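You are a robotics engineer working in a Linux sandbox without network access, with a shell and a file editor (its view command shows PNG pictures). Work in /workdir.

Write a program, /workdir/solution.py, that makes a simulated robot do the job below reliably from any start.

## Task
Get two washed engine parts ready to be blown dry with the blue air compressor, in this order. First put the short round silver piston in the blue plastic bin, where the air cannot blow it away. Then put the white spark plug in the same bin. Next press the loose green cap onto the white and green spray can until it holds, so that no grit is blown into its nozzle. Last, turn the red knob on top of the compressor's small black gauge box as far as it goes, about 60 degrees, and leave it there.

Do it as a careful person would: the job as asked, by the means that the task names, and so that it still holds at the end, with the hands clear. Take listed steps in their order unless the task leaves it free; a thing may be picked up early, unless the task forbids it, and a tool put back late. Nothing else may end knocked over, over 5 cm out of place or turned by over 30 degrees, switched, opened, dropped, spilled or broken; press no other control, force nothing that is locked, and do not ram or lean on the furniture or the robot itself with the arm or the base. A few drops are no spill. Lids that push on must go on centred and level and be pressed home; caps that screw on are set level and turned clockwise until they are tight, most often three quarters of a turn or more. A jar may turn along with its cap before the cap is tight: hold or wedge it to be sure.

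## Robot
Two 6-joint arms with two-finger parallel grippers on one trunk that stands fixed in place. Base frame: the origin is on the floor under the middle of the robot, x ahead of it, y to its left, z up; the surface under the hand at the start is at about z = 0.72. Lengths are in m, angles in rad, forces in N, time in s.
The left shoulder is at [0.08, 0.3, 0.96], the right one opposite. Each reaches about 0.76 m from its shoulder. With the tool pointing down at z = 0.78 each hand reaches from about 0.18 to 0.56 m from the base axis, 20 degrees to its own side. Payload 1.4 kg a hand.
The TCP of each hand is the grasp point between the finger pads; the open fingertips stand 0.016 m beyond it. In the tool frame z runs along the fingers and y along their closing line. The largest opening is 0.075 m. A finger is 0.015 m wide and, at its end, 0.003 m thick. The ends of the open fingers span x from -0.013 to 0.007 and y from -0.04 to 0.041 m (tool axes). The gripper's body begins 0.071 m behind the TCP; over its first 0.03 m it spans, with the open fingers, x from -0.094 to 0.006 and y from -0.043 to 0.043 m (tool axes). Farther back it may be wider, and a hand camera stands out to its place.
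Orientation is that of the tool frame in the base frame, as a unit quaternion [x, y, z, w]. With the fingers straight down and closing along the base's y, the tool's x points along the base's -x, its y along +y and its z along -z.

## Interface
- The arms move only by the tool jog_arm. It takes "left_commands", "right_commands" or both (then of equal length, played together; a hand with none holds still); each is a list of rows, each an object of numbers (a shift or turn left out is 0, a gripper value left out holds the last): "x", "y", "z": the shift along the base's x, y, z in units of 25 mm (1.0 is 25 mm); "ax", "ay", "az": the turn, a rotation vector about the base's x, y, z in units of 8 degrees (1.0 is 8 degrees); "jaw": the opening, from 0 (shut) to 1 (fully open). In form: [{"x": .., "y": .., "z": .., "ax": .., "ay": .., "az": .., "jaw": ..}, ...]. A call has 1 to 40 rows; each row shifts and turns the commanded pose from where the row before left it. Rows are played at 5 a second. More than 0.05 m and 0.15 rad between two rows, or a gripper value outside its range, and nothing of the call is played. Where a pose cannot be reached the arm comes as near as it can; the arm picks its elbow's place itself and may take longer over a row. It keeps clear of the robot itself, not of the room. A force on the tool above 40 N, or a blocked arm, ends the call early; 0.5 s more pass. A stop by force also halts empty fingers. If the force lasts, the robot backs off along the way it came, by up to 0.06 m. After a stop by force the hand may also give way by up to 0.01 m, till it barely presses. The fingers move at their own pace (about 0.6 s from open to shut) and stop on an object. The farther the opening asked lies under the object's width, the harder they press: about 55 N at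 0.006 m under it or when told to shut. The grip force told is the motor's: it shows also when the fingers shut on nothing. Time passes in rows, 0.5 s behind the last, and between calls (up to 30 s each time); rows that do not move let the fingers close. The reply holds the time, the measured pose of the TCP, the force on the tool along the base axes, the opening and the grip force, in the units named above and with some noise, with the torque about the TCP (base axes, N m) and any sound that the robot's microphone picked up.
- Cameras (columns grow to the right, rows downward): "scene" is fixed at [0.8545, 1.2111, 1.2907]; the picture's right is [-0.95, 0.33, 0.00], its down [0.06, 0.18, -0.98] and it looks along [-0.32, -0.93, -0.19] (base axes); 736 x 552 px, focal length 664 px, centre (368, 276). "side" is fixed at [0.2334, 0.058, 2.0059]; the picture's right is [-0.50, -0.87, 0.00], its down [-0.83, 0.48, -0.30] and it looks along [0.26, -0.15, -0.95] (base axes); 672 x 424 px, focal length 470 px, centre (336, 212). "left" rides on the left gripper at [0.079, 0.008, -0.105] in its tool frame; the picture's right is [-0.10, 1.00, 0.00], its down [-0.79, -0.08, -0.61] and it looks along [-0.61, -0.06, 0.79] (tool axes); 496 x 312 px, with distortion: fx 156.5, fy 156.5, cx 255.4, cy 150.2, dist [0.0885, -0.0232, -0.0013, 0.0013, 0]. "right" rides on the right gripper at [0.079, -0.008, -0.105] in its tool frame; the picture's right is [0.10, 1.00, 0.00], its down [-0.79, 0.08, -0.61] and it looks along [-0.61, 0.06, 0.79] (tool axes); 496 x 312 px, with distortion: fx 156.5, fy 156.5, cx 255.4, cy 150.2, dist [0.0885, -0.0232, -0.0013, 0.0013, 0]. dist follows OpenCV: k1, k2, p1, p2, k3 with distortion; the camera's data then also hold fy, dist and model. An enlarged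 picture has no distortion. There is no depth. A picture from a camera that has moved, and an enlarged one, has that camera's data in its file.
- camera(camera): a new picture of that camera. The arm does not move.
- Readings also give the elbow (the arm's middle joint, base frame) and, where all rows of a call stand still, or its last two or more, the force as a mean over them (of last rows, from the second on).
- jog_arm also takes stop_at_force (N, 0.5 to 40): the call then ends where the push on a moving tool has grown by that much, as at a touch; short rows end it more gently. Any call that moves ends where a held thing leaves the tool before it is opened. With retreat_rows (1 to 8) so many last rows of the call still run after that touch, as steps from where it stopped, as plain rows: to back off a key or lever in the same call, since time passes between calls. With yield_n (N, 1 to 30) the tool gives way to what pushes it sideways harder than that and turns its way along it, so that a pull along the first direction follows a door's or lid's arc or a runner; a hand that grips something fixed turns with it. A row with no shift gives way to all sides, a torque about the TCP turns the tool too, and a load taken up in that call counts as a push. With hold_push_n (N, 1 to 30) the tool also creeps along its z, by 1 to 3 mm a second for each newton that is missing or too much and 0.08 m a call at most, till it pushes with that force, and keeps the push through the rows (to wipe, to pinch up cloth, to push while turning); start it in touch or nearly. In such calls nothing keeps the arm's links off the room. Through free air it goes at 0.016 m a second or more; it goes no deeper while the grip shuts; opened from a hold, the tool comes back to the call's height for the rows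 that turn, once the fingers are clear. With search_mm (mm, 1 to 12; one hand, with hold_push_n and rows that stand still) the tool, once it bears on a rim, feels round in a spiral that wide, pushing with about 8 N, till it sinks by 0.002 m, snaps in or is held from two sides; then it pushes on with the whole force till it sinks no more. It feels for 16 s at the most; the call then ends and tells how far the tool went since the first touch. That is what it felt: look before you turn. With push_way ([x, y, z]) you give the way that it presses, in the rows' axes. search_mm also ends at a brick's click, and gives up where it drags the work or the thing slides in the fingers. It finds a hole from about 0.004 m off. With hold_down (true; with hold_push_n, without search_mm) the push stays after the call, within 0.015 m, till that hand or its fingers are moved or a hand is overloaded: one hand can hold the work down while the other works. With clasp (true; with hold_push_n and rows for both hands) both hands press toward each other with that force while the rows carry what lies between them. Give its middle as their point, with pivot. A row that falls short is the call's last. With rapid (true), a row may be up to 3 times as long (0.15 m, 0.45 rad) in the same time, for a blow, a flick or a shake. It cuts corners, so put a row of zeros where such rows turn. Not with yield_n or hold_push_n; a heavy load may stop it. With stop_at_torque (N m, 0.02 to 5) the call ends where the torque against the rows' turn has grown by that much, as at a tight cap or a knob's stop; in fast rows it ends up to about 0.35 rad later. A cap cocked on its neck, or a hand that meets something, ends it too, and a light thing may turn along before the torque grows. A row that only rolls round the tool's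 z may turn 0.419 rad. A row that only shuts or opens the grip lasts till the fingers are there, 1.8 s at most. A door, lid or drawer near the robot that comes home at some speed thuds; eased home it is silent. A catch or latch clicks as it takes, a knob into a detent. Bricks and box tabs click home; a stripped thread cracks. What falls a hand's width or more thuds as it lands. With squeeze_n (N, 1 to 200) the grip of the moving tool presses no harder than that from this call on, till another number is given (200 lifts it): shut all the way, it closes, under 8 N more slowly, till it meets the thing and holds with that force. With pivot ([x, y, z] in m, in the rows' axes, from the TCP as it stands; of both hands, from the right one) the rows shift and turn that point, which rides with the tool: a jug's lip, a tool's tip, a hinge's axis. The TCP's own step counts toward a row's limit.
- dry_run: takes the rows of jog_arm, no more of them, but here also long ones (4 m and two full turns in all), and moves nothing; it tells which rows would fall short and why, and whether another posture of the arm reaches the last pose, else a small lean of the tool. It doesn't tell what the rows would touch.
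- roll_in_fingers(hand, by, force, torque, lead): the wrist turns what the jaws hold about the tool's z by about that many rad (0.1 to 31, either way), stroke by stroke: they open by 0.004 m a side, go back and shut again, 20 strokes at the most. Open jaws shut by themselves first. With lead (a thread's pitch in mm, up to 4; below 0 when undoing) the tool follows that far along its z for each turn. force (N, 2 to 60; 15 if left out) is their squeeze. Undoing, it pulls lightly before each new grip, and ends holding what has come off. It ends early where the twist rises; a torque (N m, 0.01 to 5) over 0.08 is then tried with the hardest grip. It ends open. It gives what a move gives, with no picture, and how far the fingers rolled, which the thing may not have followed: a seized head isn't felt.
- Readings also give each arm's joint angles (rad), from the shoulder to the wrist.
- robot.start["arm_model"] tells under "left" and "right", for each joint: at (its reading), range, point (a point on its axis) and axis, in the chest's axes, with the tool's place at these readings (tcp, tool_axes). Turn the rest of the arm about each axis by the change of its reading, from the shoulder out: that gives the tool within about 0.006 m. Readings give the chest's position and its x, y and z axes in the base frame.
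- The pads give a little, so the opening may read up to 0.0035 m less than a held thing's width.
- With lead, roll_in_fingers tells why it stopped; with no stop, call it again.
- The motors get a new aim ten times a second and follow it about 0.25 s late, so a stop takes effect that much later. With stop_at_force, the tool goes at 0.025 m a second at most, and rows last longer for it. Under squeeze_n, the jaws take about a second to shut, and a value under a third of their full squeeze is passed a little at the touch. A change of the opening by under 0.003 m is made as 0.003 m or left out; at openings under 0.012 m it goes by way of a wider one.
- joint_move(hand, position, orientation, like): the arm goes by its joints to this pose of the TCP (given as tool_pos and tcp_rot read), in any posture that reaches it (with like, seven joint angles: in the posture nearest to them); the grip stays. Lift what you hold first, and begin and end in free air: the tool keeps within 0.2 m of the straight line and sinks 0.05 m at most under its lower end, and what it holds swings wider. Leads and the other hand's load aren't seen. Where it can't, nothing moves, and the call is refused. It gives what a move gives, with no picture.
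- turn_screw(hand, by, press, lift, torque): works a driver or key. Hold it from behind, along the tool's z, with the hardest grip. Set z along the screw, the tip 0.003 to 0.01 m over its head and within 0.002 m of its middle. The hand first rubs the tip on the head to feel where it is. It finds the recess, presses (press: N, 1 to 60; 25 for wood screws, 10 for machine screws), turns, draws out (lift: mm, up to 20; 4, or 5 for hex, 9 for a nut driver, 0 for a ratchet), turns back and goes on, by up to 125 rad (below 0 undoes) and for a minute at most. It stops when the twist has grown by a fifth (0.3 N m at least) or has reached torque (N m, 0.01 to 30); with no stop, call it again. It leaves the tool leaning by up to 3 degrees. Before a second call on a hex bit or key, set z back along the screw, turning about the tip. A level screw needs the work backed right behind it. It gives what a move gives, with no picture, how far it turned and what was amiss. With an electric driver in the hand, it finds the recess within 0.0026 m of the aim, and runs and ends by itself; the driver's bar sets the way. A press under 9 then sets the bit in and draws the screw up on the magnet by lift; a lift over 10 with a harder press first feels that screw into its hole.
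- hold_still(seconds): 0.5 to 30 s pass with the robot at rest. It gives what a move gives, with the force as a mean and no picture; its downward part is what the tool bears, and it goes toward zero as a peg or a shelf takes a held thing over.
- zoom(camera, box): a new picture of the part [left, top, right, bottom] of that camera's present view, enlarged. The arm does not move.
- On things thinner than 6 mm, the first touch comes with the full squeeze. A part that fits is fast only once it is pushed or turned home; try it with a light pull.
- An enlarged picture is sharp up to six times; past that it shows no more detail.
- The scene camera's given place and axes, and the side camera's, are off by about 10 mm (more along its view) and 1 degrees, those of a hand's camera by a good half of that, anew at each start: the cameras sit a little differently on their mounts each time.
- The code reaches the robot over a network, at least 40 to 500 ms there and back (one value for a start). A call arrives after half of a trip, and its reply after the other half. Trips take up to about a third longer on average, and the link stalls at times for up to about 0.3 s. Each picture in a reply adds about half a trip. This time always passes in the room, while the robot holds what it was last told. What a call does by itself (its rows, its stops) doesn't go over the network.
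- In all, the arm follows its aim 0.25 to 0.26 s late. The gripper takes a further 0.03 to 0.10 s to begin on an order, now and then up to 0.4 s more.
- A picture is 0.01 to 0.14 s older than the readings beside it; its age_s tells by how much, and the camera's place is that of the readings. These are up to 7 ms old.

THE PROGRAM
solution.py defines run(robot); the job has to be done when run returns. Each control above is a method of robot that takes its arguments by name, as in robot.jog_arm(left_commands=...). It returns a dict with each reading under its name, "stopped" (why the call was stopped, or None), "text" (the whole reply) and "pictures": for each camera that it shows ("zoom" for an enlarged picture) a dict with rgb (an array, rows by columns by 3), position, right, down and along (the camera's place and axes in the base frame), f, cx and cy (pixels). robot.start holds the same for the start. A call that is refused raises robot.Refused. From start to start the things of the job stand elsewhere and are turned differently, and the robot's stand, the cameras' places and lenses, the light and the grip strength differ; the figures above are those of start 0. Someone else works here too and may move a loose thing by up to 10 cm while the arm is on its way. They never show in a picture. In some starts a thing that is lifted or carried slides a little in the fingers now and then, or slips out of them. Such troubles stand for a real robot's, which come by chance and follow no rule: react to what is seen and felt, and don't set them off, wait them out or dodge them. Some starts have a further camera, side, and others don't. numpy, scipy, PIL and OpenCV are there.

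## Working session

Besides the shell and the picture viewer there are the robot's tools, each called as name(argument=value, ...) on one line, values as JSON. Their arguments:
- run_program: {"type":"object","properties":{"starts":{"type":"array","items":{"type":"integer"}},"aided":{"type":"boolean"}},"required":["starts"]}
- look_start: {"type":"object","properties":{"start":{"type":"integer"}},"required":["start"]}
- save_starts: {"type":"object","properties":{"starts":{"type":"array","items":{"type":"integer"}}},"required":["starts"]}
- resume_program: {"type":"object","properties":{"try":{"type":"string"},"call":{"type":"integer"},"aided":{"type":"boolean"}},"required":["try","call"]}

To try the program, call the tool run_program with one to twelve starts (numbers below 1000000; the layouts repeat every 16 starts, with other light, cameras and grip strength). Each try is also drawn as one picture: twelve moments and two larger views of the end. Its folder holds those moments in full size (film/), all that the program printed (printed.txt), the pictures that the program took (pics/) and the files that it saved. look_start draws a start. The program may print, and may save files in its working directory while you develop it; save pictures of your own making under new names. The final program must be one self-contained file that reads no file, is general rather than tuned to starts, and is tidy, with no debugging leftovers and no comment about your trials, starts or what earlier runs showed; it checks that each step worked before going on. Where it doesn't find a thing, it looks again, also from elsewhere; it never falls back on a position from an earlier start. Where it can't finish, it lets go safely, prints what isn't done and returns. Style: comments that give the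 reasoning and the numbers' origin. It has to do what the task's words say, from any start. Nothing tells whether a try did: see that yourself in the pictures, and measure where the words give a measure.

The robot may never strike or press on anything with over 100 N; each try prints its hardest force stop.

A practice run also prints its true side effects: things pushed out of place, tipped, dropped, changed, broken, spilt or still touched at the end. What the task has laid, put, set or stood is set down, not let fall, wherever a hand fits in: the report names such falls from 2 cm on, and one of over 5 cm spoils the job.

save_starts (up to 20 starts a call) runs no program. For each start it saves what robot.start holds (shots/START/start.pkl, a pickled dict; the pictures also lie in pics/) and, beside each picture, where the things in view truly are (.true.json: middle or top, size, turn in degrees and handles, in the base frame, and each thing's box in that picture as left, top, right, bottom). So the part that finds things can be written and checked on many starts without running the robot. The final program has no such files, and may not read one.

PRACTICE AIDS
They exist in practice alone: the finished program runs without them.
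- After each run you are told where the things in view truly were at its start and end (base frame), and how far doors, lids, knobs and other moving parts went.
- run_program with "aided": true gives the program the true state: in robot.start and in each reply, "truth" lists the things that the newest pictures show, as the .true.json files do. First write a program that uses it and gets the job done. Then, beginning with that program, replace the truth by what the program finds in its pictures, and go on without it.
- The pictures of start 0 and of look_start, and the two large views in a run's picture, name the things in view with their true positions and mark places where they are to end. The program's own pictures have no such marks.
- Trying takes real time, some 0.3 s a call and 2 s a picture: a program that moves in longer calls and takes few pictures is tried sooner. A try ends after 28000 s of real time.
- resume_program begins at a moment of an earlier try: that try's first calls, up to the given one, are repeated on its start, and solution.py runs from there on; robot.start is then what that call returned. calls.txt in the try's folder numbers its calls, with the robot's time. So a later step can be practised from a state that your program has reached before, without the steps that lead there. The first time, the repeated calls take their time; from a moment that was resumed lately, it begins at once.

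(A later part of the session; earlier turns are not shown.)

```bash
cd /workdir && cat src/e_seeing.py
```

```text
# ---------------------------------------------------------------- finding the things
# A thing is found where its edges and colours fit the pictures best. An edge point is a row of
# four vectors: its place, the edge's direction and the normals of the two faces that meet there.

def ring(radius, height, count, face=Z):
    angle = (np.arange(count) + 0.5) * 2 * np.pi / count
    out = np.stack([np.cos(angle), np.sin(angle), 0 * angle], -1)
    return np.stack([radius * out + height * Z, np.cross(Z, out), out, face + 0 * out], 1)


def line(a, b, count, *faces):
    a, b = np.array(a, float), np.array(b, float)
    points = a + (b - a) * (np.arange(count)[:, None] + 0.5) / count
    return np.stack(np.broadcast_arrays(points, unit(b - a), faces[0], faces[-1]), 1)


def bin_edges():
    edges = []
    (x, y), (fx, fy) = BIN_HALF, (0.0705, 0.1155)
    for s in (-1, 1):
        edges += [line((s * x, -y, BIN_H), (s * x, y, BIN_H), 12, Z), line((s * fx, -fy, 0), (s * fx, fy, 0), 10, s * X),
                  line((-fx, s * fy, 0), (fx, s * fy, 0), 6, s * Y)]
        edges += [line((s * fx, t * fy, 0), (s * fx, t * fy, BIN_H), 6, s * X, t * Y) for t in (-1, 1)]
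    edges += [line((-x, y, BIN_H), (x, y, BIN_H), 8, Z), line((-.055, -fy, BIN_SILL), (.055, -fy, BIN_SILL), 8, -Y)]
    return np.concatenate(edges)


def ridge_edges():
    """The ridge across the knob's top, which lies along the knob's x."""
    x, y, z = 0.0128, 0.004, 0.0122
    edges = []
    for s in (-1, 1):
        edges += [line((-x, s * y, z), (x, s * y, z), 6, Z), line((s * x, -y, z), (s * x, y, z), 2, Z)]
        edges += [line((s * x, t * y, 0.004), (s * x, t * y, z), 2, s * X, t * Y) for t in (-1, 1)]
    return np.concatenate(edges)


class Look:
    """What a thing looks like: edges, round walls (radius, from, to, points) and coloured spots."""

    def __init__(self, edges, walls, spots, step):
        self.edges, self.walls, self.spots, self.step = np.concatenate(edges), walls, spots, step

    def outline(self, eye):
        """Places, directions and visibility of the edge points for eyes (n, 3) in the thing's frame."""
        shape = (len(eye),) + self.edges[:, 0].shape
        points, ways = [np.broadcast_to(self.edges[:, 0], shape)], [np.broadcast_to(self.edges[:, 1], shape)]
        sight = eye[:, None] - self.edges[:, 0]
        seen = [((sight * self.edges[:, 2]).sum(-1) > 0) | ((sight * self.edges[:, 3]).sum(-1) > 0)]
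        away, bearing = np.hypot(eye[:, 0], eye[:, 1]), np.arctan2(eye[:, 1], eye[:, 0])
        for radius, low, high, count in self.walls:
            for s in (-1, 1):  # a round wall's outline lies where the sight grazes it
                angle = bearing + s * np.arccos(np.minimum(radius / away, 1))
                foot = radius * np.stack([np.cos(angle), np.sin(angle), 0 * angle], -1)
                points.append(foot[:, None] + np.linspace(low, high, count)[:, None] * Z)
                ways.append(np.broadcast_to(Z, points[-1].shape))
                seen.append(np.repeat((away > 1.5 * radius)[:, None], count, 1))
        return np.concatenate(points, 1), np.concatenate(ways, 1), np.concatenate(seen, 1)


def dots(radius, height, count=6):
    return ring(radius, height, count)[:, 0]


def grid(*axes):
    return np.stack(np.meshgrid(*axes), -1).reshape(-1, len(axes))


LOOKS = {
    'piston': Look([ring(0.0297, 0.0235, 32), ring(0.03, -0.0235, 16, -Z)], [(0.03, -0.015, 0.018, 4)],
                   [('grey', 0.3, dots(0.018, 0.0235))], 0.005),
    'cap': Look([ring(0.031, 0.022, 24), ring(0.032, -0.023, 24, -Z)], [(0.032, -0.018, 0.016, 5)],
                [('green', 1, np.r_[dots(0.022, 0.017), dots(0.022, -0.015)])], 0.005),
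    'can': Look([ring(CAN_R, 0.003, 16, -Z), ring(CAN_R, 0.1235, 24, -Z), ring(0.0165, 0.147, 12), ring(0.0078, CAN_H, 8)],
                [(CAN_R, 0.015, 0.115, 8)], [('grey', 0.3, dots(0.015, 0.14))], 0.005),
    # Its white insulator, its black thread, and nothing white beside or behind the insulator. Its -x is up.
    'plug': Look([ring(0.005, 0.034, 4)], [(0.00525, -0.022, 0, 5), (0.005, 0.02, 0.032, 5)],
                 [('white', 1, grid([-.003], [-.002, .002], np.linspace(-.023, 0, 5))),
                  ('black', 1, grid([-.002], [-.003, 0, .003], np.linspace(.02, .032, 4))),
                  ('white', -0.5, np.r_[grid([0], [-.009, .009], [-.022, -.012, -.002]), grid([0], [-.004, .004], [-.031, -.035])])],
                 0.003),
    'bin': Look([bin_edges()], [], [('blue', 1, grid([-.06, .06], [-.1, 0, .1], [.01, .06]))], 0.01),
    'knob': Look([ring(0.014, -0.011, 16, -Z), ridge_edges()], [(0.0135, -0.009, -0.001, 3)],
                 [('red', 1, np.r_[dots(0.008, -0.006), [0.008 * Z]])], 0.004),
}


def colour_map(view, kind, scale):
    """How much each pixel is of a kind, from 0 to 1; scale is in pixels a metre."""
    rgb = cv2.GaussianBlur(view.rgb.astype(np.float32), (0, 0), 0.8)
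    if kind in ('white', 'black'):  # brighter or darker than what lies within 1 cm on either side
        light = np.log(rgb.min(2) + 10) if kind == 'white' else -np.log(rgb.max(2) + 10)
        disc = cv2.getStructuringElement(cv2.MORPH_ELLIPSE, (int(0.011 * scale) * 2 + 3,) * 2)
        return np.clip((cv2.morphologyEx(light, cv2.MORPH_TOPHAT, disc) - 0.08) / 0.25, 0, 1)
    # A colour cast lifts one channel by up to 15 % over the others, a paint by 35 % and more.
    leads = (rgb - np.maximum(np.roll(rgb, 1, 2), np.roll(rgb, 2, 2))) / (rgb + 10)
    paints = np.clip((leads - 0.14) / 0.14, 0, 1)
    return 1 - paints.max(2) if kind == 'grey' else paints[..., ('red', 'green', 'blue').index(kind)].copy()


def edge_map(view, blur, contrast):
    """The edges' directions as doubled angles, of length 1 where they are well over that contrast."""
    light = cv2.GaussianBlur(np.log(view.rgb.astype(np.float32) + 20), (0, 0), blur)
    gx, gy = (cv2.Scharr(light, -1, *d) * (np.hypot(blur, 1) * 2.5 / 32) for d in ((1, 0), (0, 1)))
    xx, yy, xy = (gx * gx).mean(2), (gy * gy).mean(2), (gx * gy).mean(2)
    return np.dstack([yy - xx, -2 * xy]) / (xx + yy + contrast ** 2)[..., None]


def sampled(image, pixels, how=cv2.INTER_LINEAR):
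    return batched(lambda part: cv2.remap(image, part, None, how), 30000, pixels.astype(np.float32) - 0.5)


def looked_up(view, key, pixels):
    """Values of a map of the picture, which is made when it is first asked for."""
    if key not in view.maps:
        view.maps[key] = (edge_map(view, *key[1:]) if key[0] == 'edge' else colour_map(view, *key)).astype(np.float32)
    return sampled(view.maps[key], pixels)


def ranges(name, pose, eye, rays):
    """How far rays from the eye go before they meet a thing (9 m if they miss it)."""
    _, low, high = SHAPES[name]
    to, size = pose[0] + pose[1] @ np.add(low, high) / 2 - eye, np.linalg.norm(np.subtract(high, low)) / 2
    abreast = rays @ to
    found, gone = np.full(len(rays), 9.0), np.maximum(abreast - size, 0)
    going = np.flatnonzero(to @ to - np.maximum(abreast, 0) ** 2 < size ** 2)
    for _ in range(30):
        gap = from_thing(name, pose, eye + rays[going] * gone[going, None], 0.02)
        gone[going] += gap
        found[going[gap < 0.001]] = gone[going[gap < 0.001]]
        going = going[(gap >= 0.001) & (gone[going] < abreast[going] + size)]
    return found


def shade(views, things):
    """Notes in each view how far it sees at every second pixel, before the hand or these things."""
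    for view in views:
        if 'rays' not in view.maps:
            view.maps['rays'] = view.local_rays(np.indices(view.size // 2).T.reshape(-1, 2) * 2 + 1)
        view.limit = 9.0 * cv2.resize(view.free, tuple(view.size // 2), interpolation=cv2.INTER_NEAREST)
        for name, pose in things.items():
            key = name, pose[0].tobytes(), view.pose[0].tobytes()
            if key not in view.maps:
                view.maps[key] = ranges(name, pose, view.pose[0], view.maps['rays'] @ view.pose[1].T).reshape(view.limit.shape)
            view.limit = np.minimum(view.limit, view.maps[key])
        view.limit = cv2.erode(view.limit.astype(np.float32), np.ones((3, 3)), borderValue=0)


def in_sight(view, points, pixels):
    return sampled(view.limit, pixels / 2, cv2.INTER_NEAREST) > np.linalg.norm(points - view.pose[0], axis=-1) - 0.004


def pixels_a_metre(view, position):
    # Rounded to steps of a third, so that the maps made for it are used again.
    scale = view.focal[0] / np.clip(np.linalg.norm(position.mean(0) - view.pose[0]), 0.1, 1)
    return 1.33 ** np.round(np.log(scale) / np.log(1.33))


def colour_fit(name, pose, views, doubt=0.5, colours=None):
    """For a stack of poses: how well the thing's colours show where they should.

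    Here and in edge_fit, so many blank views as `doubt` are counted in, against chance fits."""
    total = 0
    for kind, weight, spots in colours or LOOKS[name].spots:
        points = pose[0][:, None] + spots @ np.swapaxes(pose[1], -1, -2)
        sums, counts = 0, 0
        for view in views:
            pixels = view.project(points)
            seen = in_sight(view, points, pixels)
            key = kind, pixels_a_metre(view, pose[0]) if name == 'plug' else 0
            sums, counts = sums + (looked_up(view, key, pixels) * seen).sum(1), counts + seen.sum(1)
        total = total + weight * sums / (counts + doubt * len(spots))
    return total


def edge_fit(name, pose, views, within, doubt=2):
    """For a stack of poses: the share of the thing's edges that show within that distance."""
    sums, counts, possible = 0, 0, 0
    back = np.swapaxes(pose[1], -1, -2)
    for view in views:
        points, ways, seen = LOOKS[name].outline(apply(back, view.pose[0] - pose[0]))
        possible = possible + seen.sum(1)
        points = pose[0][:, None] + points @ back
        pixels = view.project(points)
        way = unit(view.project(points + 0.001 * ways @ back) - pixels)
        seen &= in_sight(view, points, pixels)
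        blur = max(0.7, round(0.5 * within * pixels_a_metre(view, pose[0]), 1))
        edge = looked_up(view, ('edge', blur, 0.07 if within > 0.001 else 0.15), pixels)
        agree = edge[..., 0] * (way[..., 0] ** 2 - way[..., 1] ** 2) + edge[..., 1] * 2 * way[..., 0] * way[..., 1]
        sums, counts = sums + (agree * seen).sum(1), counts + seen.sum(1)
    return sums / (counts + doubt * possible / len(views))


def refined(name, pose, views, shifts, turns=(), reach=0.006):
    """The best-fitting pose near one, shifted along and turned about the given directions."""
    shifts, turns = np.reshape(shifts, (-1, 3)), np.reshape(turns, (-1, 3))
    size = np.linalg.norm(SHAPES[name][2])
    pattern = np.random.default_rng(0).uniform(-1, 1, (40 * (len(shifts) + len(turns)), len(shifts) + len(turns)))
    pattern[0] = 0
    while True:
        x = pattern * reach
        poses = pose[0] + x[:, :len(shifts)] @ shifts, rot(x[:, len(shifts):] @ turns / size) @ pose[1]
        within = 0.004 if reach > 0.004 else 0.002 if reach > 0.0012 else 0.0008
        fits = edge_fit(name, poses, views, within)
        k = (fits + 0.5 * colour_fit(name, poses, views)).argmax()
        pose, reach = (poses[0][k], poses[1][k]), reach * 0.6
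        if reach < 0.0003:
            return pose


def fit(name, pose, views, doubt=0.05):
    """How well a thing's edges and colours fit the pictures at a pose."""
    poses = pose[0][None], pose[1][None]
    return edge_fit(name, poses, views, 0.002, doubt)[0], colour_fit(name, poses, views, doubt)[0]


def fits(name, pose, views, searched=False):
    """Whether the thing is there. A true fit has over 0.5 of the edges, a chance one about 0.2.

    Where it is expected, less will do; what a search turns up also has to show all its colours."""
    poses = pose[0][None], pose[1][None]
    colours = [colour for colour in LOOKS[name].spots[:None if searched else 1] if colour[1] > 0]
    return (edge_fit(name, poses, views, 0.002, 0.15)[0] > (0.48 if searched else 0.38)
            and all(colour_fit(name, poses, views, 0.15, [colour])[0] > 0.5 * colour[1] for colour in colours))


def shown(name, pose, view):
    """The share of a thing's outline that would show in a view."""
    points, _, seen = LOOKS[name].outline(((view.pose[0] - pose[0]) @ pose[1])[None])
    points = pose[0] + points @ pose[1].T
    return in_sight(view, points, view.project(points))[seen].mean()


def search(name, views, low, high, height, resting=UPRIGHT):
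    """The best-fitting pose of a thing at that height, within a rectangle of the bench."""
    step = LOOKS[name].step
    count = 48 if name == 'bin' else 24 if name == 'knob' or abs(resting[2, 2]) < 0.7 else 1
    x, y = np.meshgrid(*[np.arange(a, b, step) for a, b in zip(low, high)])
    places = np.c_[x.ravel(), y.ravel(), np.full(x.size, height)]
    turns = about(2, np.arange(count) * 2 * np.pi / count) @ resting
    # The colours narrow it down, first at any one turn, then at each; the edges decide.
    colours = np.max([colour_fit(name, (places, R), views) for R in turns[::max(1, count // 6)]], 0)
    places = places[np.argsort(-colours)[:max(400, (colours > 0.7 * colours.max()).sum() // (count if name != 'piston' else 1))]]
    poses = np.repeat(places, count, 0), np.tile(turns, (len(places), 1, 1))
    colours = batched(lambda *part: colour_fit(name, part, views), 20000, *poses)
    keep = np.argsort(-colours)[:None if name in ('piston', 'can') else 3000]
    poses = poses[0][keep], poses[1][keep]
    fits = batched(lambda *part: edge_fit(name, part, views, 1.2 * step), 3000, *poses) + colours[keep]
    found = []
    for _ in range(3):
        k = fits.argmax()
        found.append(refined(name, (poses[0][k], poses[1][k]), views, [X, Y], [Z] if count > 1 else (), 1.2 * step))
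        alike = (poses[1] * poses[1][k]).sum((1, 2)) > 2.6  # turned by less than 37 degrees
        fits[(np.linalg.norm(poses[0] - poses[0][k], axis=1) < 2.5 * step) & alike] = -9
    return max(found, key=lambda pose: sum(fit(name, pose, views, 1)))


def best_of(name, views, low, high):
    """The best-fitting pose of a loose thing on the bench; a piston or a cap may have fallen over."""
    if name not in ROUND:
        return search(name, views, low, high, BENCH)
    found = []
    for resting in (LYING,) if name == 'plug' else (UPRIGHT, LYING):
        found.append(search(name, views, low, high, BENCH + below_middle(name, resting), resting))
        if fit(name, found[-1], views, 0.5)[0] > 0.55 and fits(name, found[-1], views, True):
            break
    return max(found, key=lambda pose: sum(fit(name, pose, views, 0.5)))


def cocked_cap(can, views):
    """The best-fitting pose of a cap that has tipped on the can's dome, till it leans on the nozzle."""
    turns = about(2, np.arange(24) * np.pi / 12) @ about(1, 0.5)
    poses = can[0] + 0.042 * turns[:, :, 2] + 0.115 * Z, turns  # it swings about a point 0.115 m up
    k = (edge_fit('cap', poses, views, 0.006) + colour_fit('cap', poses, views)).argmax()
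    return refined('cap', (poses[0][k], turns[k]), views, [X, Y], [X, Y])
```

```bash
cd /workdir && cat src/f_transfer.py
```

```text
# ---------------------------------------------------------------- choosing a grasp and a set-down
# The bin's walls and the arm's short reach leave few ways to set a thing down in it, so the grasp
# is chosen together with the set-down. Costs are in units of "just worth avoiding".

def over(value, limit, scale):
    return (np.maximum(value - limit, 0) / scale) ** 2


def joint_cost(q):
    return (beyond_range(q) / 0.02) ** 2 + (beyond_range(q, 0.25) / 0.4) ** 2 + over(FOREARM_BEND + 0.6, q[..., 2], 0.35)


def cramp_cost(gaps):
    # The hand is where it is thought to be within about 3 mm, and so are the things.
    return (over(0.022, gaps, 0.013) + over(0.009, gaps, 0.0015)).sum(-1)


def raised(pose, height):
    return pose[0] + height * Z, pose[1]


def single(poses):
    return poses[0][0], poses[1][0]


def openings(name):
    """The openings with which a thing is approached and let go."""
    return {'plug': (0.034, 0.026), 'piston': (OPEN, 0.069), 'cap': (OPEN, OPEN)}[name]


def grasps(name, pose, x):
    """Tool poses on a round thing, with the fingers closing across its axis, and its pose in the hand.

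    x holds the heading, the lean, and two numbers that are 0 for the surest grasp and 1 or -1
    for the most daring one."""
    heading, lean, u, v = x.T
    radius, half = ROUND[name]
    axis = pose[1][:, 2]
    standing = abs(axis[2]) > 0.7
    if abs(axis[2]) < 0.98:
        along = np.arctan2(axis[1], axis[0])
        heading = along + np.pi * np.round((heading - along) / np.pi)
    if name == 'plug':
        # u moves the grasp from the hexagon toward the terminal. v banks the hand about the plug,
        # which gains room beside it. The fingertips' lower corners go right down to the bench.
        bank = 0.26 * v
        R = attitude(heading, lean, bank)
        down = -about(2, heading) @ about(0, bank) @ Z
        depth = (radius - 0.001 - 0.011 * np.abs(np.sin(bank))) / np.cos(bank)
        corner = R @ (0.0015, 0, 0.016) + R @ X * 0.0065 * np.clip(lean / 0.2, -1, 1)[:, None]
        position = pose[0] + np.outer(0.008 - 0.028 * np.abs(u), axis) + down * depth[:, None] - corner
    else:
        # u moves the grasp up toward the thing's top, v out toward the fingers' ends.
        R = attitude(heading, lean)
        position = pose[0] + np.outer(np.abs(u) * (half - 0.009) * standing, Z) - R @ Z * (0.009 * np.abs(v) - 0.001)[:, None]
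    # A round thing's frame may be turned about its axis: here so that its y is the closing line.
    thing = np.stack([np.cross(R @ Y, axis), R @ Y, axis + 0 * position], -1)
    return (position, R), compose(inverse((position, R)), (pose[0], thing))


class Target:
    """Where a thing may be let go: in a rectangle of a frame, over a level, so far tilted and so high."""

    def __init__(self, frame, half, level, rest, pitch=0.0, roll=0.0, fall=0.0, hover=0.025, onto=None):
        self.frame, self.level, self.rest, self.hover, self.onto = frame, level, rest, hover, onto
        self.low = [-half[0], -half[1], -np.pi, -pitch, -roll, 0]
        self.high = [half[0], half[1], np.pi, pitch, roll, fall]

    def poses(self, name, held, x):
        """The thing's poses, and how far its middle sinks when it is let go."""
        # Of a lying thing's two ends, the one that lay ahead in the hand stays ahead.
        ahead = np.where(held[1][..., 0, 2] > 0, -1, 1) if abs(self.rest[2, 2]) < 0.7 else 1
        R = about(2, x[:, 2]) @ about(0, x[:, 4]) @ about(1, x[:, 3] + ahead * np.arccos(self.rest[2, 2]))
        height = below_middle(name, R) + x[:, 5]
        position = self.frame[0] * (1, 1, 0) + np.c_[x[:, :2], self.level + height] @ self.frame[1].T
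        return (position, R), height - below_middle(name, self.rest)


def into_bin(things, name, rest):
    # A plug may be let go at any slant; a piston rights itself from the 14 degrees allowed here.
    slant = (0.7, 0.9) if name == 'plug' else (0.25, 0.1)
    return Target(things['bin'], np.subtract(BIN_HALF, ROUND[name][0] + 0.008), BENCH + BIN_FLOOR, rest, *slant, 0.04)


def onto_can(things):
    return Target(things['can'], (0, 0), BENCH + CAN_SEAT, UPRIGHT, hover=CAN_H + 0.012 - CAN_SEAT, onto='can')


class Transfer:
    """The ways to take a thing and let it go at a target, each given by ten numbers, and their costs."""

    def __init__(self, arm, things, name, target, held=None, avoid=()):
        self.arm, self.name, self.pose, self.target, self.held, self.avoid = arm, name, things.get(name), target, held, avoid
        others = {n: pose for n, pose in things.items() if n != name}
        self.taking = Space(arm, others, openings(name)[0])
        others.pop(target.onto, None)
        self.setting = Space(arm, others, openings(name)[1], floor=BENCH + BIN_FLOOR)
        self.lift = 0.03 if name == 'plug' else 0.05  # the fingertips are then about 15 mm over the thing
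        self.body = body_spheres(name)
        self.low, self.high = target.low + [-np.pi, -0.6, 0, -1], target.high + [np.pi, 1.0, 1, 1]

    def poses(self, x):
        grasp, held = (None, self.held) if self.held else grasps(self.name, self.pose, x[:, 6:])
        thing, fall = self.target.poses(self.name, held, x)
        return SimpleNamespace(grasp=grasp, held=held, thing=thing, fall=fall, release=compose(thing, inverse(held)))

    def stations(self, p):
        """The room and the joint readings at and over the set-down, and at and over the grasp."""
        ends = [(self.setting, p.release, self.target.hover)] + ([] if self.held else [(self.taking, p.grasp, self.lift)])
        return [(space, np.array([self.arm.cal.readings_for(raised(pose, h)) for h in (0, lift)])) for space, pose, lift in ends]

    def quick_cost(self, x):
        p = self.poses(x)
        # Falls are noted from 2 cm on and spoil the job from 5 cm on.
        cost = p.fall / 0.004 + np.minimum(over(p.fall, 0.014, 0.002), 9) + over(p.fall, 0.028, 0.002)
        cost += (x[:, 3] ** 2 + x[:, 4] ** 2) / (0.5 if self.name == 'plug' else 0.1) ** 2
        # The calibration is best where the wrist is neither swung nor rolled far.
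        stations = [q for _, q in self.stations(p)]
        cost += sum(joint_cost(q).sum(0) + (q[0, :, 4] / 0.8) ** 2 + (q[0, :, 5] / 1.6) ** 2 for q in stations)
        if self.target.onto:  # the soft wrist gives least when it stands over what it presses
            cost += ((chain(self.arm.side, stations[0][0])[1] - p.thing[0])[:, :2] ** 2).sum(1) / 0.04 ** 2
        if not self.held:
            cost += (x[:, 7] / 0.9) ** 2 + 1.5 * x[:, 8] ** 2 + (6 if self.name == 'plug' else 1.5) * x[:, 9] ** 2
            cost += sum(over(0.5, np.abs(x[:, 6] - heading), 0.25) for heading in self.avoid)
        return cost

    def cost(self, x):
        p = self.poses(x)
        load = self.setting.distances(placed_all(p.thing, self.body)) - self.body[:, 3]
        cost = self.quick_cost(x) + cramp_cost(load[:, :-1].min(-1))
        for space, q in self.stations(p):
            gaps = space.gaps(q).min(0)
            cost += cramp_cost(gaps[:, :-1].min(-1)) + over(-0.003, gaps[:, -1].min(-1), 0.001)
            cost += over(0.013, gaps[:, -1, FINGERS:].min(-1), 0.003)
        return cost

    def choices(self, cells=None, rounds=40):
        return cheapest(self.cost, self.low, self.high, self.quick_cost, cells, rounds)

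    def adapted(self, x):
        """The best set-down close to one that was chosen before the latest looks."""
        span = np.array([0.004, 0.004, 0.1, 0.05, 0.05, 0.01, 0, 0, 0, 0])
        return cheapest(self.cost, np.maximum(x - span, self.low), np.minimum(x + span, self.high), self.quick_cost, rounds=6)[0][0]

    def plan(self, x):
        p = self.poses(x[None])
        return SimpleNamespace(x=x, cost=self.cost(x[None])[0], fall=p.fall[0], release=single(p.release), thing=single(p.thing),
                               held=self.held or single(p.held), grasp=p.grasp and single(p.grasp))


def leaving_room(piston, plug):
    """The piston's way into the bin that is best together with the plug's after it."""
    (xa, costs_a), (xb, costs_b) = piston.choices((0.012, 0.012), 80), plug.choices((0.02, 0.02, 1.0), 80)
    later = plug.poses(xb)
    points = np.concatenate([placed_all(later.release, plug.setting.spheres), placed_all(later.thing, plug.body)], 1)
    radii = np.r_[plug.setting.spheres[:, 3], plug.body[:, 3]]
    for i, x in enumerate(xa):
        gaps = from_thing('piston', at_rest('piston', piston.plan(x).thing, BENCH + BIN_FLOOR), points, 0.07) - radii
        costs_a[i] += (costs_b + cramp_cost(gaps.min(-1, keepdims=True))).min()
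    return xa[costs_a.argmin()]


def at_rest(name, pose, level):
    """The pose that a round thing takes on a level, from one a little over it or aslant."""
    axis = pose[1][:, 2]
    rest = LYING if name == 'plug' or abs(axis[2]) < 0.7 else UPRIGHT if axis[2] > 0 else UPSIDE_DOWN
    return np.r_[pose[0][:2], level + below_middle(name, rest)], about(2, np.arctan2(axis[1], axis[0])) @ rest


def viewpoint(arm, things, name, point, size, earlier=(), lowest=0.92):
    """Joint readings for a clear view of a point, unlike the earlier ones in side and wrist posture."""
    space = Space(arm, things, arm.opening, arm.load)
    hiding = Space(arm, {n: pose for n, pose in things.items() if n != name}, arm.opening)
    best_way = np.array([0, -np.sin(0.4), np.cos(0.4)])  # the fingers fill the picture's lower half
    best_range = 0.3 if name == 'bin' else 0.2

    def quick(q):
        eye, R = arm.cal.camera(q, arm.mount)
        to = point - eye
        cost = joint_cost(q) + over(np.linalg.norm(unit(to) - R @ best_way, axis=1), 0.1, 0.12)
        cost += ((np.linalg.norm(to, axis=1) - best_range) / 0.1) ** 2 + (((q - arm.q) * LEVER / 0.25) ** 2).sum(1)
        cost += over(unit(to)[:, 2], -0.75, 0.25)  # from above, an error in height matters least
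        if arm.upright is not None:
            cost += over(np.linalg.norm((arm.cal.tool(q)[1] @ arm.upright)[:, :2], axis=1), 0.2, 0.2)
        for other in earlier:
            cost += over(0.6, np.linalg.norm(unit(to) - unit(point - arm.cal.camera(other, arm.mount)[0]), axis=1), 0.25)
            cost += over(0.8, np.linalg.norm((q - other)[:, 3:], axis=1), 0.4)
        return cost

    def cost(q):
        eye = arm.cal.camera(q, arm.mount)[0]
        gaps, t = space.gaps(q).min(-1), np.linspace(0.05, 0.95, 19)
        clear = hiding.distances(eye[:, None] + (point - eye)[:, None] * t[:, None])[:, :-1].min(1)
        return (quick(q) + over(0.045, gaps[:, :-1], 0.005).sum(1) + over(lowest - BENCH, gaps[:, -1], 0.01)
                + over(size * t + 0.005, clear, 0.012).sum(1))

    return cheapest(cost, Q_LOW, Q_HIGH, quick, rounds=14)[0][0]


def placed_all(poses, spheres):
    return poses[0][:, None] + spheres[:, :3] @ np.swapaxes(poses[1], 1, 2)
```

```bash
cd /workdir && cat src/g_job.py; cat exp/dev.py exp/devjob.py; cat tools/brief.sh
```

```text
# ---------------------------------------------------------------- the job

# Poses (x, y, z, heading, lean, bank) from which the left hand surveys the bench. They lie well
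# over anything on it and put each wrist joint through much of its range, as calibration needs.
SURVEY = [(.38, .42, .97, 0, 5, 0), (.47, .45, .98, -40, 15, 5), (.54, .34, .98, -70, 10, 25), (.50, .30, .96, 35, 15, -20),
          (.42, .26, 1.02, -10, 10, 0), (.57, .22, 1.0, -30, 35, 0), (.52, .16, 1.0, 35, 30, 0), (.45, .11, .98, -75, 10, 10),
          (.32, .12, 1.0, -15, 5, 0), (.34, .24, 1.1, -35, 45, 0), (.40, .14, 1.16, -70, 65, 0), (.52, .2, 1.14, -70, 55, 30)]
WORK_AREA = (0.2, -0.22), (0.8, 0.62)            # the part of the bench that the left arm can reach
LOOSE = 'bin', 'can', 'cap', 'piston', 'plug'    # big before small: what is found hides what lies behind it
KNOB_HEIGHT = BENCH + 0.406
ASIDE = np.array([0.7, 0.1, 1.7, 1.1, 0, 0])     # the left arm's joints when it is out of the way
PLACE = {'piston': 'bin', 'plug': 'bin', 'cap': 'can'}
SQUEEZE = {'piston': 30, 'plug': 30, 'cap': 15}  # N; the thin cap gives under more


def others(things, *names):
    return {name: pose for name, pose in things.items() if name not in names}


def middle(name, pose):
    return pose[0] + pose[1] @ np.add(*SHAPES[name][1:]) / 2


def go(arm, things, q, within=0.01):
    space = Space(arm, things, arm.opening, arm.load)
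    arm.follow(space.route(arm.q, q, arm.upright), space, within)


def station(arm):
    """A picture for calibration, with the part enlarged that lies ahead of the fingers."""
    arm.play([], rest=1)
    whole = arm.look()
    return whole, arm.look(np.tile(whole.size, 2) * (0.25, 0, 0.75, 0.5))


def calibrated(arm, things, stations, point):
    """Calibrates an arm, with more pictures of a point on the bench till it is sure; gives the views."""
    for _ in range(4):
        if len(stations) >= 9:
            spots = level(arm.cal, *calibrate(arm.cal, stations))
            if spots >= 40 and arm.cal.doubt[12:].max() < 0.004:
                return [arm.cal.place(view) for pair in stations for view in pair]
        for _ in range(max(3, 9 - len(stations))):
            go(arm, things, viewpoint(arm, things, None, point, -1, [whole.q for whole, _ in stations], 0.94))
            stations.append(station(arm))
    raise Failed('the %s hand could not be calibrated' % arm.side)


class Job:
    def __init__(self, robot):
        self.left, self.right = Arm(robot, 'left'), Arm(robot, 'right')
        self.left.other, self.right.other = self.right, self.left
        self.things = {}     # where everything stands, in the left arm's frame
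        self.held = None     # what the left hand holds: its name, its pose in the hand, how it is to rest
        self.tried = []      # name, place and heading of each grasp that was begun
        self.askew = False   # whether the cap lies on the can so that it would not snap
        self.changes = 0     # counts the things found moved; a plan is good while it stays the same

    # ------------------------------------------------------------ knowing where things are

    def survey(self):
        arm, stations = self.left, []
        position, R = arm.pose
        arm.follow(arm.line((np.r_[position[:2], max(position[2], 0.96)], R)), within=0.01)
        for *position, heading, lean, bank in SURVEY:
            q = arm.cal.readings_for((np.array(position), attitude(*np.radians([heading, lean, bank]))))
            arm.follow(np.linspace(arm.q, q, 8), within=0.01)
            stations.append(station(arm))
        views = calibrated(arm, {}, stations, np.array([0.45, 0.3, BENCH]))
        arm.margin = 0.0
        for name in LOOSE:
            shade(views, self.things)
            self.things[name] = best_of(name, views, *WORK_AREA)
        # What lies farther out than the job's things has not been looked at, so the hands keep out.
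        self.things['beyond'] = X * (max(pose[0][0] for pose in self.things.values()) + 0.14), np.eye(3)
        # The survey sees the knob only from afar, so it takes closer looks to place the compressor.
        knob, earlier = search('knob', views, (0.3, -0.45), (0.8, 0.05), KNOB_HEIGHT), []
        while len(earlier) < 2 or not fits('knob', knob, views[-4:]):
            if len(earlier) == 5:
                raise Failed("the compressor's knob was not found")
            self.things['compressor'] = knob[0], np.eye(3)
            earlier.append(viewpoint(arm, self.things, 'compressor', knob[0], 0.02, earlier))
            go(arm, self.things, earlier[-1])
            views += arm.look_at(knob[0], 0.06)
            shade(views, {})
            knob = search('knob', views, knob[0][:2] - 0.08, knob[0][:2] + 0.08, KNOB_HEIGHT)
        self.things['compressor'] = knob[0], np.eye(3)

    def in_bin(self, name):
        local = compose(inverse(self.things['bin']), self.things[name])[0]
        return name != 'bin' and (np.abs(local[:2]) < BIN_HALF).all()

    def sighted(self, name, views):
        """A thing's pose if these views show it about where it was, else None."""
        shade(views, others(self.things, name, 'beyond'))
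        old = self.things[name]
        sight = unit(middle(name, old) - views[0].pose[0])
        side = unit(np.cross(sight, Z))
        # A flat view tells where a thing lies across the line of sight, but hardly how far off it is.
        shifts = [side, np.cross(side, sight)] if sight[2] > -0.9 else [X, Y]
        position, R = refined(name, old, views, shifts, [Z] if name == 'bin' or abs(old[1][2, 2]) < 0.97 else ())
        if abs(position[2] - old[0][2]) < 0.007 and fits(name, (position, R), views):
            return np.r_[position[:2], old[0][2]], R
        return None

    def update(self, name, views, thorough=False, area=None):
        """Sets a thing's pose by these views, searching round it if need be. Tells whether it showed."""
        old, pose = self.things[name], self.sighted(name, views)
        if pose is None or thorough:
            reach = 0.1 + SHAPES[name][2][1] + 0.01  # someone may have moved it by 0.1 m
            area = area or (old[0][:2] - reach, old[0][:2] + reach)
            found = [best_of(name, views, *area)]
            if name == 'cap':
                found += [search(name, views, *area, BENCH + CAN_SEAT + ROUND[name][1]), cocked_cap(self.things['can'], views)]
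            # The expected pose has the benefit of the doubt; a tipped cap, though, looks much like a level one.
            best = -np.inf if pose is None else sum(fit(name, pose, views, 0.5)) + (0.05 if name == 'cap' else 0.15)
            for rival in found:
                if fits(name, rival, views, True) and sum(fit(name, rival, views, 0.5)) > best:
                    pose, best = rival, sum(fit(name, rival, views, 0.5))
        if pose is None:
            return False
        turn = np.linalg.norm(old[1] - pose[1]) if name == 'bin' else np.linalg.norm(old[1][:, 2] - pose[1][:, 2])
        shift = np.linalg.norm(pose[0] - old[0]) + turn * SHAPES[name][2][2] * 0.7
        # The survey's many views place the bin better than a single look does.
        if name != 'bin' or shift > 0.006:
            self.things[name] = pose
        self.changes += bool(shift > 0.014)
        return True

    def look(self, name, thorough=False):
        """Looks at a thing from where the hand is, and checks that what else is in full view is still there."""
        views = self.left.look_at(middle(name, self.things[name]), 0.015 + 0.5 * np.ptp(SHAPES[name][1:], axis=0).max())
        for other in LOOSE:
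            if other != name and other in self.things and not self.in_bin(other):
                shade(views, others(self.things, other, 'beyond'))
                if shown(other, self.things[other], views[0]) > 0.7 and self.sighted(other, views) is None:
                    self.update(other, views)
        return self.update(name, views, thorough)

    def find(self, name):
        """Gets a good look at a thing from above: from several sides if need be, then all over the bench."""
        arm, earlier = self.left, []
        for attempt in range(7):
            if attempt == 4:
                views = []
                for *position, heading, lean, bank in SURVEY:
                    go(arm, self.things, arm.cal.readings_for((np.array(position), attitude(*np.radians([heading, lean, bank])))))
                    views += station(arm)
                self.update(name, views, True, WORK_AREA)
            earlier.append(viewpoint(arm, self.things, name, middle(name, self.things[name]), 0.035, earlier[-2:]))
            go(arm, self.things, earlier[-1])
            changes = self.changes
            if self.look(name, True):
                if self.changes == changes:
                    return
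                earlier = []
        raise Failed('the %s was not found' % name)

    # ------------------------------------------------------------ carrying

    def target(self, name):
        if name == 'cap':
            return onto_can(self.things)
        return into_bin(self.things, name, self.held.rest if self.held else at_rest(name, self.things[name], BENCH)[1])

    def transfer(self, name, avoid=()):
        return Transfer(self.left, self.things, name, self.target(name), self.held and self.held.pose, avoid)

    def best_way(self, name, avoid=()):
        transfer = self.transfer(name, avoid)
        if name == 'piston':
            return leaving_room(transfer, Transfer(self.left, others(self.things, name), 'plug', into_bin(self.things, 'plug', LYING)))
        return transfer.choices((0.02, 0.02, 1.0), 60 if name == 'plug' else 20)[0][0]

    def take(self, name):
        """Grasps a thing and lifts it off. Gives the way to set it down, or None if it has to begin anew."""
        arm, place = self.left, self.things[name][0]
        # A grasp that has come to nothing at this place is tried from another side.
        avoid = [heading for what, where, heading in self.tried if what == name and np.linalg.norm(where - place) < 0.01]
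        x, changes, transfer = self.best_way(name, avoid), self.changes, self.transfer(name)
        self.tried.append((name, place, x[6]))
        arm.play([], rest=1, jaw=openings(name)[0], squeeze_n=200)
        go(arm, self.things, arm.cal.readings_for(raised(transfer.plan(x).grasp, transfer.lift)), 0.002)
        # The last look shows whether it was moved meanwhile. If that has misled twice, the look from above stands.
        if len(avoid) != 2 and (not self.look(name) or self.changes != changes):
            return None
        plan = self.transfer(name).plan(x)
        arm.settle(arm.cal.readings_for(raised(plan.grasp, transfer.lift)), 0.002)
        arm.follow(arm.line(plan.grasp), within=0.0015, pace=0.01)
        arm.play([], rest=2, jaw=0, squeeze_n=SQUEEZE[name])
        # The pads give by up to 3.5 mm; the plug is 10 to 18.5 mm thick.
        least, most = (0.006, 0.021) if name == 'plug' else 2 * ROUND[name][0] + np.array([-0.007, 0.003])
        if not least < arm.width < most:
            self.let_go(name, transfer.lift)
            return None
        position, R = compose(inverse(arm.pose), compose(plan.grasp, plan.held))
        rest = at_rest(name, self.things.pop(name), BENCH)[1]
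        self.held = SimpleNamespace(name=name, pose=(position * (1, 0, 1), R), rest=rest)  # the fingers have centred it
        arm.load, arm.least_width = placed(self.held.pose, transfer.body), least
        arm.upright = R[:, 2] if abs(rest[2, 2]) > 0.7 else None  # should it slip, it will land standing
        self.askew, arm.sounds = False, []
        arm.follow(arm.line(raised(arm.pose, 0.015)), within=0.01, pace=0.01)
        return x

    def put(self, name, x):
        """Carries the held thing to its place and sets it down, unless that place has to be sought anew."""
        arm, changes = self.left, self.changes
        self.find(PLACE[name])
        x = self.best_way(name) if x is None or self.changes != changes else self.transfer(name).adapted(x)
        if name == 'cap':
            # A look from right over the can has the same errors as the hand there, so they cancel.
            transfer, changes = self.transfer(name), self.changes
            go(arm, self.things, arm.cal.readings_for(raised(transfer.plan(x).release, transfer.target.hover)), 0.003)
            self.look('can')
            if self.changes != changes:
                return
        transfer = self.transfer(name)
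        self.set_down(transfer.plan(x), transfer.target)

    def set_down(self, plan, target):
        arm, name = self.left, self.held.name
        go(arm, self.things, arm.cal.readings_for(raised(plan.release, target.hover)), 0.003)
        # The last correction is made just short of the touch: after it, it would only build up a push.
        arm.follow(arm.line(raised(plan.release, 0.02 if target.onto else 0.008)), within=0.0015, pace=0.008)
        arm.follow(arm.line(raised(plan.release, 0.001)), within=None, pace=0.008)
        if target.onto:
            # Unless it is seated first, the cap may tip on the dome. From 16 N on it would slide in the grip.
            self.bear_down(self.held.pose[0], 12)
        arm.ease()  # the load's own weight now takes it down the last few millimetres
        self.things[name] = at_rest(name, plan.thing, target.level)
        self.let_go(name, 0.025 if name == 'plug' else 0.05)

    def let_go(self, name, rise):
        arm = self.left
        self.held = arm.load = arm.upright = None
        arm.play([], rest=2, jaw=openings(name)[1], squeeze_n=200)
        arm.follow(arm.line(raised(arm.pose, rise)), within=0.004, pace=0.008)

    def carry(self, name, arrived):
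        """Takes a thing to its place, again if it is lost on the way, till it is seen to have arrived."""
        for _ in range(12):
            try:
                x = None
                if not self.held:
                    self.find(name)
                    if arrived():
                        return
                    x = self.take(name)
                if self.held:
                    self.put(name, x)
            except Slipped:
                self.things[name] = at_rest(name, compose(self.left.pose, self.held.pose), BENCH)
                self.let_go(name, 0.03)
            except Blocked as trouble:
                print('With the %s, %s; it is tried again.' % (name, trouble))
        raise Failed('the %s did not get to its place' % name)

    # ------------------------------------------------------------ the cap

    def snapped(self):
        """The cap sinks by only 1 mm as it takes, so the proof is its snap, heard since it was picked up."""
        return any('snap' in sound for sound in self.left.sounds)

    def on_can(self):
        (position, R), can = self.things['cap'], self.things['can'][0]
        centred = np.linalg.norm((position - can)[:2]) < 0.008 and not self.askew
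        return position[2] > BENCH + CAN_SEAT and (self.snapped() or centred and R[2, 2] > 0.98)

    def cap_can(self):
        self.left.sounds = []
        for _ in range(5):
            self.carry('cap', self.on_can)
            if self.snapped():
                return
            self.askew = self.press() and not self.snapped()
        raise Failed('the cap did not snap on')

    def bear_down(self, point, most):
        """Presses straight down with a point of the hand, by degrees up to a force or till the cap snaps."""
        arm = self.left
        arm.run([arm.cal.readings_for(raised(arm.pose, -0.005))], rest=2)
        # Just aiming deeper would push sideways, too, and tip the can: the wrist is much softer
        # across the tool than along it. So each joint is wound up by its share of a plumb force.
        start, touch = arm.aim, compose(arm.pose, (point, np.eye(3)))[0]
        newton = -jacobian(arm.side, arm.q, point)[2] / STIFFNESS
        for force in range(4, most + 1, 4):
            stopped = arm.play(np.linspace(arm.aim, start + force * newton, 4)[1:], rest=2)
            # The arm bends by up to 0.3 mm a newton; more than that means that something slides or tips.
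            drift = np.linalg.norm(compose(arm.pose, (point, np.eye(3)))[0] - touch)
            if stopped or self.snapped() or drift > 0.005 + 0.0003 * force:
                break
        if not stopped:
            arm.play(np.linspace(arm.aim, start, 7)[1:], rest=1)

    def press(self):
        """Presses on the middle of the cap with the fingertips.

        Tells whether it came to pressing: it does not if the cap is no longer where it was."""
        arm, tip = self.left, np.array([0.008, 0, 0.016])  # with the hand leaning, this corner touches
        arm.play([], rest=1, jaw=0.012)
        space = Space(arm, others(self.things, 'can', 'cap'), arm.opening)

        def touching(x, height=0.0):
            R = attitude(x[..., 0], x[..., 1])
            return self.things['cap'][0] + (ROUND['cap'][1] + height) * Z - R @ tip, R

        def quick(x):
            q = np.array([arm.cal.readings_for(touching(x, h)) for h in (0, 0.02)])
            return joint_cost(q).sum(0) + ((x[:, 1] - 0.2) / 0.2) ** 2 + (q[0, :, 4] / 0.1) ** 2 + q[0, :, 5] ** 2

        x = cheapest(lambda x: quick(x) + cramp_cost(space.gaps(arm.cal.readings_for(touching(x))).min(-1)),
                     (-np.pi, 0.2), (np.pi, 1.0), quick, rounds=8)[0][0]
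        changes = self.changes
        go(arm, self.things, arm.cal.readings_for(touching(x, 0.02)), 0.002)
        if not self.look('cap') or self.changes != changes:
            return False
        arm.follow(arm.line(touching(x, 0.004)), within=0.002, pace=0.006)
        self.bear_down(tip, 36)  # a push fit takes up to about 25 N, the joints' friction the rest
        arm.follow(arm.line(touching(x, 0.03)), within=0.005, pace=0.01)
        return True

    # ------------------------------------------------------------ the knob

    def turn_knob(self):
        """The right hand takes the knob by its round foot and swings about it, stroke by stroke."""
        arm, things = self.right, dict(self.things)
        go(self.left, things, ASIDE)
        # The hand may start within 1 cm of the tank, so it first backs straight off.
        position, R = arm.pose
        back = np.clip(arm.line((position - 0.05 * X, R)), np.minimum(Q_LOW, arm.q), np.maximum(Q_HIGH, arm.q))
        arm.follow(back, within=0.01, pace=0.01)
        calibrated(arm, things, [], (things['bin'][0] + things['can'][0]) / 2 + (0, 0.05, 0.03))
        arm.play([], rest=1, jaw=0.05)
        first, turned = self.see_knob(things), 0.0
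        arm.margin = 0.0
        # A light grip slips at the knob's stop and so cannot force it; a stiff knob gets a firmer one.
        for squeeze in (15, 15, 20, 30, 45, 60):
            swung, before = self.stroke(things, squeeze), turned
            turned = (first - self.see_knob(things) + 1) % np.pi - 1
            # It is at its stop if it has come about 60 degrees and has not kept up with the hand.
            if turned > np.radians(52) and turned - before < swung - np.radians(10):
                return
        raise Failed('the knob went only %.0f degrees' % np.degrees(turned))

    def see_knob(self, things):
        """Looks at the knob from two sides or more, sets its place and gives the angle of its ridge."""
        arm, earlier, views = self.right, [], []
        for _ in range(5):
            place = things['compressor'][0]
            earlier.append(viewpoint(arm, things, None if 'knob' not in things else 'knob', place + 0.03 * Z, 0, earlier))
            go(arm, things, earlier[-1])
            views += arm.look_at(place, 0.05)
            shade(views, {})
            knob = search('knob', views, place[:2] - 0.06, place[:2] + 0.06, place[2])
            knob = refined('knob', knob, views, np.eye(3), [Z], 0.008)
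            if len(earlier) > 1 and fits('knob', knob, views):
                things['knob'], things['compressor'] = knob, (knob[0], np.eye(3))
                return np.arctan2(knob[1][1, 0], knob[1][0, 0])
        raise Failed('the right hand did not find the knob')

    def stroke(self, things, squeeze):
        """One clockwise swing about the knob; gives how far the hand went while it held it."""
        arm = self.right

        def gripping(heading, height=0.0):
            # The knob is too high to be taken from above. Leaning by 66 degrees, the fingertips'
            # lower corners go 9 mm past its axis and 3.5 mm over the gauge box.
            R = attitude(heading, 1.15)
            corner = things['knob'][0] + about(2, heading) @ (0.009, 0, height - 0.0085)
            return arm.cal.readings_for((corner - R @ (0.008, 0, 0.016), R))

        headings = np.radians(np.arange(30, -60, -2.0))
        gaps = Space(arm, others(things, 'knob'), arm.opening).gaps(gripping(headings))[..., FINGERS:].min((1, 2))
        free = (gaps > 0.018) & (beyond_range(gripping(headings)) + beyond_range(gripping(headings, 0.03)) == 0)
        headings = headings[free][:22]
        if len(headings) < 8:
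            raise Failed('there is no room to turn the knob')
        # Looks from both ends of the swing place the knob best for this posture of the arm.
        views = []
        for heading in headings[[-1, 0]]:
            go(arm, things, gripping(heading, 0.03), 0.003)
            views += arm.look_at(things['knob'][0], 0.04)
        shade(views, {})
        knob = refined('knob', things['knob'], views, np.eye(3), [Z], 0.01)
        if fits('knob', knob, views):
            things['knob'] = knob
        arm.follow(np.linspace(arm.q, gripping(headings[0]), 4), within=0.002, pace=0.01)
        arm.play([], rest=2, jaw=0, squeeze_n=squeeze)
        start = arm.pose[1]
        if 0.02 < arm.width < 0.032:  # the foot is 28 mm across
            path = gripping(headings[::2])
            arm.run((arm.q + path - path[0])[1:], rest=1)
        swung = -rotvec(arm.pose[1] @ start.T)[2]
        arm.play([], rest=2, jaw=0.05, squeeze_n=200)
        arm.follow(arm.line(raised(arm.pose, 0.03)), within=0.005, pace=0.01)
        return swung

    # ------------------------------------------------------------ giving up

    def put_back(self):
        """Sets down what the left hand holds, on a free part of the bench near it."""
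        target = Target((self.left.pose[0], np.eye(3)), (0.2, 0.2), BENCH, self.held.rest, 0.3, 0.1)
        transfer = Transfer(self.left, self.things, self.held.name, target, self.held.pose)
        self.set_down(transfer.plan(transfer.choices()[0][0]), target)


def run(robot):
    job = Job(robot)
    steps = [('put the piston in the bin', lambda: job.carry('piston', lambda: job.in_bin('piston'))),
             ('put the spark plug in the bin', lambda: job.carry('plug', lambda: job.in_bin('plug'))),
             ('press the cap onto the can', job.cap_can),
             ('turn the knob', job.turn_knob)]
    try:
        job.survey()
        while steps:
            steps[0][1]()
            steps.pop(0)
        print('The job is done.')
    except (Failed, robot.Refused) as trouble:
        print('Stopped, because %s. Not done: %s.' % (trouble, '; '.join(what for what, _ in steps)))
        if job.held:
            try:
                job.put_back()
            except (Failed, robot.Refused) as trouble:
                print('It could not be set down in good order: %s.' % trouble)


# ================= dev wrapper
import pickle,time,traceback
np.set_printoptions(precision=3,suppress=True,linewidth=200)
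NAMES={'lid':'cap','piston':'piston','chain lube can':'can','parts bin':'bin','spark plug':'plug','air compressor switch':'knob'}
TRUTH={}; LOG=[]; TAG=['']; CALLS=[0]; PL=[]; NOTE=open('notes.txt','w'); NOW=[0]
def note(*a): print('%4d %6.1f'%(CALLS[0],NOW[0]),*a,file=NOTE,flush=True)
class Spy:
    def __init__(s,robot): s.r=robot; s.Refused=robot.Refused; s.start=s.note(robot.start)
    def note(s,r):
        NOW[0]=r.get('t',NOW[0])
        for t in r.get('truth',[]):
            k=NAMES.get(t['name'])
            if k:
                if k in TRUTH and (np.linalg.norm(np.subtract(TRUTH[k]['centre'],t['centre']))>.0015 or t.get('now')!=TRUTH[k].get('now')):
                    note('   !!',k,TRUTH[k]['centre'],'->',t['centre'],t.get('yaw'),t.get('tilt'),t.get('now',''),TAG[0])
                TRUTH[k]=t
        return {k:v for k,v in r.items() if k!='truth'}
    def __getattr__(s,n):
        def f(**k):
            r=getattr(s.r,n)(**k); CALLS[0]+=1; r=s.note(r)
            if r.get('stopped') or r.get('heard') or 'out of reach' in r['text']: note('   **',TAG[0],r['stopped'],r.get('heard'),[l[:200] for l in r['text'].split('\n') if 'reach' in l and not l.startswith('truth')][:2])
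            return r
        return f
_look=Arm.look
def look(self,box=None):
    v=_look(self,box); LOG.append(dict(tag=TAG[0],view={k:x for k,x in vars(v).items() if k!='maps'},truth=dict(TRUTH),side=self.side,t=self.reply['t'],call=CALLS[0])); return v
Arm.look=look
_play=Arm.play
def play(self,aims,**k):
    a0,q0=self.aim,self.q
    try: return _play(self,aims,**k)
    finally:
        r=self.reply
        PL.append(dict(side=self.side,tag=TAG[0],call=CALLS[0],t=r['t'],a0=a0,q0=q0,aims=np.array(aims),aim=self.aim,q=self.q,k=k,F=r[self.side+'_force'],M=r[self.side+'_moment'],want=getattr(self,'want',None),w=self.width,text=r['text'].split('truth')[0])); self.want=None
Arm.play=play; _run=Arm.run
def run_(self,path,**k): self.want=path[-1]; return _run(self,path,**k)
Arm.run=run_
SETTLED=[]; _settle=Arm.settle
def settle(self,q,within):
    c=CALLS[0]; g=forward(self.side,q); a=self.read[0]-g[0]; _settle(self,q,within); e=self.read[0]-g[0]
    SETTLED.append((c,CALLS[0]-c,within,np.linalg.norm(a),np.linalg.norm(e),np.linalg.norm(rotvec(g[1]@self.read[1].T)),q[2]))
    if np.linalg.norm(e)>1.3*within: note('   settle off',(e*1e3).round(1),'within',within,'calls',CALLS[0]-c,TAG[0])
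Arm.settle=settle
def tag(s): TAG[0]=s
def dump(**k): pickle.dump(dict(log=LOG,plays=PL,settled=SETTLED,calls=CALLS[0],**k),open('log.pkl','wb'))
def _wrap(cls,name,post=None,tagged=True):
    f=getattr(cls,name)
    def g(self,*a,**k):
        old=TAG[0]; arg=a[0] if a and isinstance(a[0],str) else ''
        if tagged: tag(name+' '+arg); note('>',name,arg)
        try: r=f(self,*a,**k)
        except Failed as e: note('   XX',name,arg,type(e).__name__,e); raise
        finally: tag(old)
        if post: post(self,r,*a,**k)
        return r
    setattr(cls,name,g)
OFF=[np.zeros(3)]
def terr(name,pose):
    t=TRUTH.get('knob' if name=='compressor' else name)
    if not t: return None
    e=(middle(name,pose) if name!='compressor' else pose[0])-t['centre']-OFF[0]
    return (e*1e3).round(0)
def after_survey(j,r):
    OFF[0]=np.r_[np.median([terr(n,j.things[n])[:2] for n in LOOSE if n in TRUTH],0)/1e3,0]; note('  offset',OFF[0]*1e3,'doubt',j.left.cal.doubt[12:]*1e3,{n:terr(n,p) for n,p in j.things.items() if n!='beyond'})
def after_update(j,r,name,views,*a):
    note('  update',name,r,'err',terr(name,j.things[name]),'fit',np.array(fit(name,j.things[name],views,.15)).round(2),'shown %.2f'%shown(name,j.things[name],views[0]),'up %.0f'%j.things[name][1][2,2],'ch',j.changes,TAG[0])
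    if j.held: LOGH(j)
def LOGH(j):
    n=j.held.name; P=compose(j.left.pose,j.held.pose); note('  held',n,'err',terr(n,P),'tilt %.0f true'%np.degrees(np.arccos(P[1][2,2])),TRUTH[n].get('tilt'),'w',j.left.width)
def after_best(j,x,name,*a):
    P=j.transfer(name).plan(x); note('  plan',name,'cost %.1f fall %.0f bend %.2f'%(P.cost,P.fall*1e3,j.left.cal.readings_for(P.release)[2]-FOREARM_BEND),x.round(2))
def after_take(j,x,name):
    if j.held: j.left.look(); LOGH(j)
_lg=Job.let_go
def let_go(self,name,rise):
    if self.held and self.left.load is not None: self.left.look(); LOGH(self); note('  F',self.left.force)
    return _lg(self,name,rise)
Job.let_go=let_go
for n,p in(('survey',after_survey),('find',None),('take',after_take),('put',None),('set_down',None),('let_go',None),('press',None),('bear_down',lambda j,r,*a:note('  snapped',j.snapped())),('turn_knob',None),('put_back',None),
           ('see_knob',lambda j,r,*a:note('  angle %.1f'%np.degrees(r),TRUTH.get('knob',{}).get('now'))),('stroke',lambda j,r,*a:note('  swung %.1f'%np.degrees(r)))): _wrap(Job,n,p)
_wrap(Job,'update',after_update,False); _wrap(Job,'best_way',after_best,False)
_level=level
def level(cal,*a):
    r=_level(cal,*a); note('  level',cal.side,r,(cal.doubt[12:]*1e3).round(1)); return r
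JOB=[]; _init=Job.__init__
def init(self,robot): _init(self,robot); JOB.append(self)
Job.__init__=init; _main=run
def run(robot):
    try: _main(Spy(robot))
    finally: import resource; note('  peak MB',resource.getrusage(resource.RUSAGE_SELF).ru_maxrss>>10,'cpu %.0f'%time.process_time()); j=JOB[0]; dump(W=j.things,held=j.held and vars(j.held),off=OFF[0],arms={a.side:(vars(a.cal),a.aim,a.slack,a.margin) for a in(j.left,j.right)})
#!/bin/bash
# brief.sh RUNNUMBER : one screen per start
cd /workdir/runs
for d in $1_start*; do echo "== $d"; grep -v "settle off\|offset\|> find\|> put\|> set_down\|> see_knob\|> bear\|  F \|> let_go\|> survey\|level\|> stroke" $d/notes.txt | awk '
/!!/ { if ($0 ~ /!! (bin|can)/ || ($0 ~ /let_go/)) print; next }
/update/ { if ($0 ~ /False/ || $0 ~ /take|press/) print; next }
/held/ { if (h++ < 0) print; next }
{print}' | cut -c1-${2:-125}; done
```

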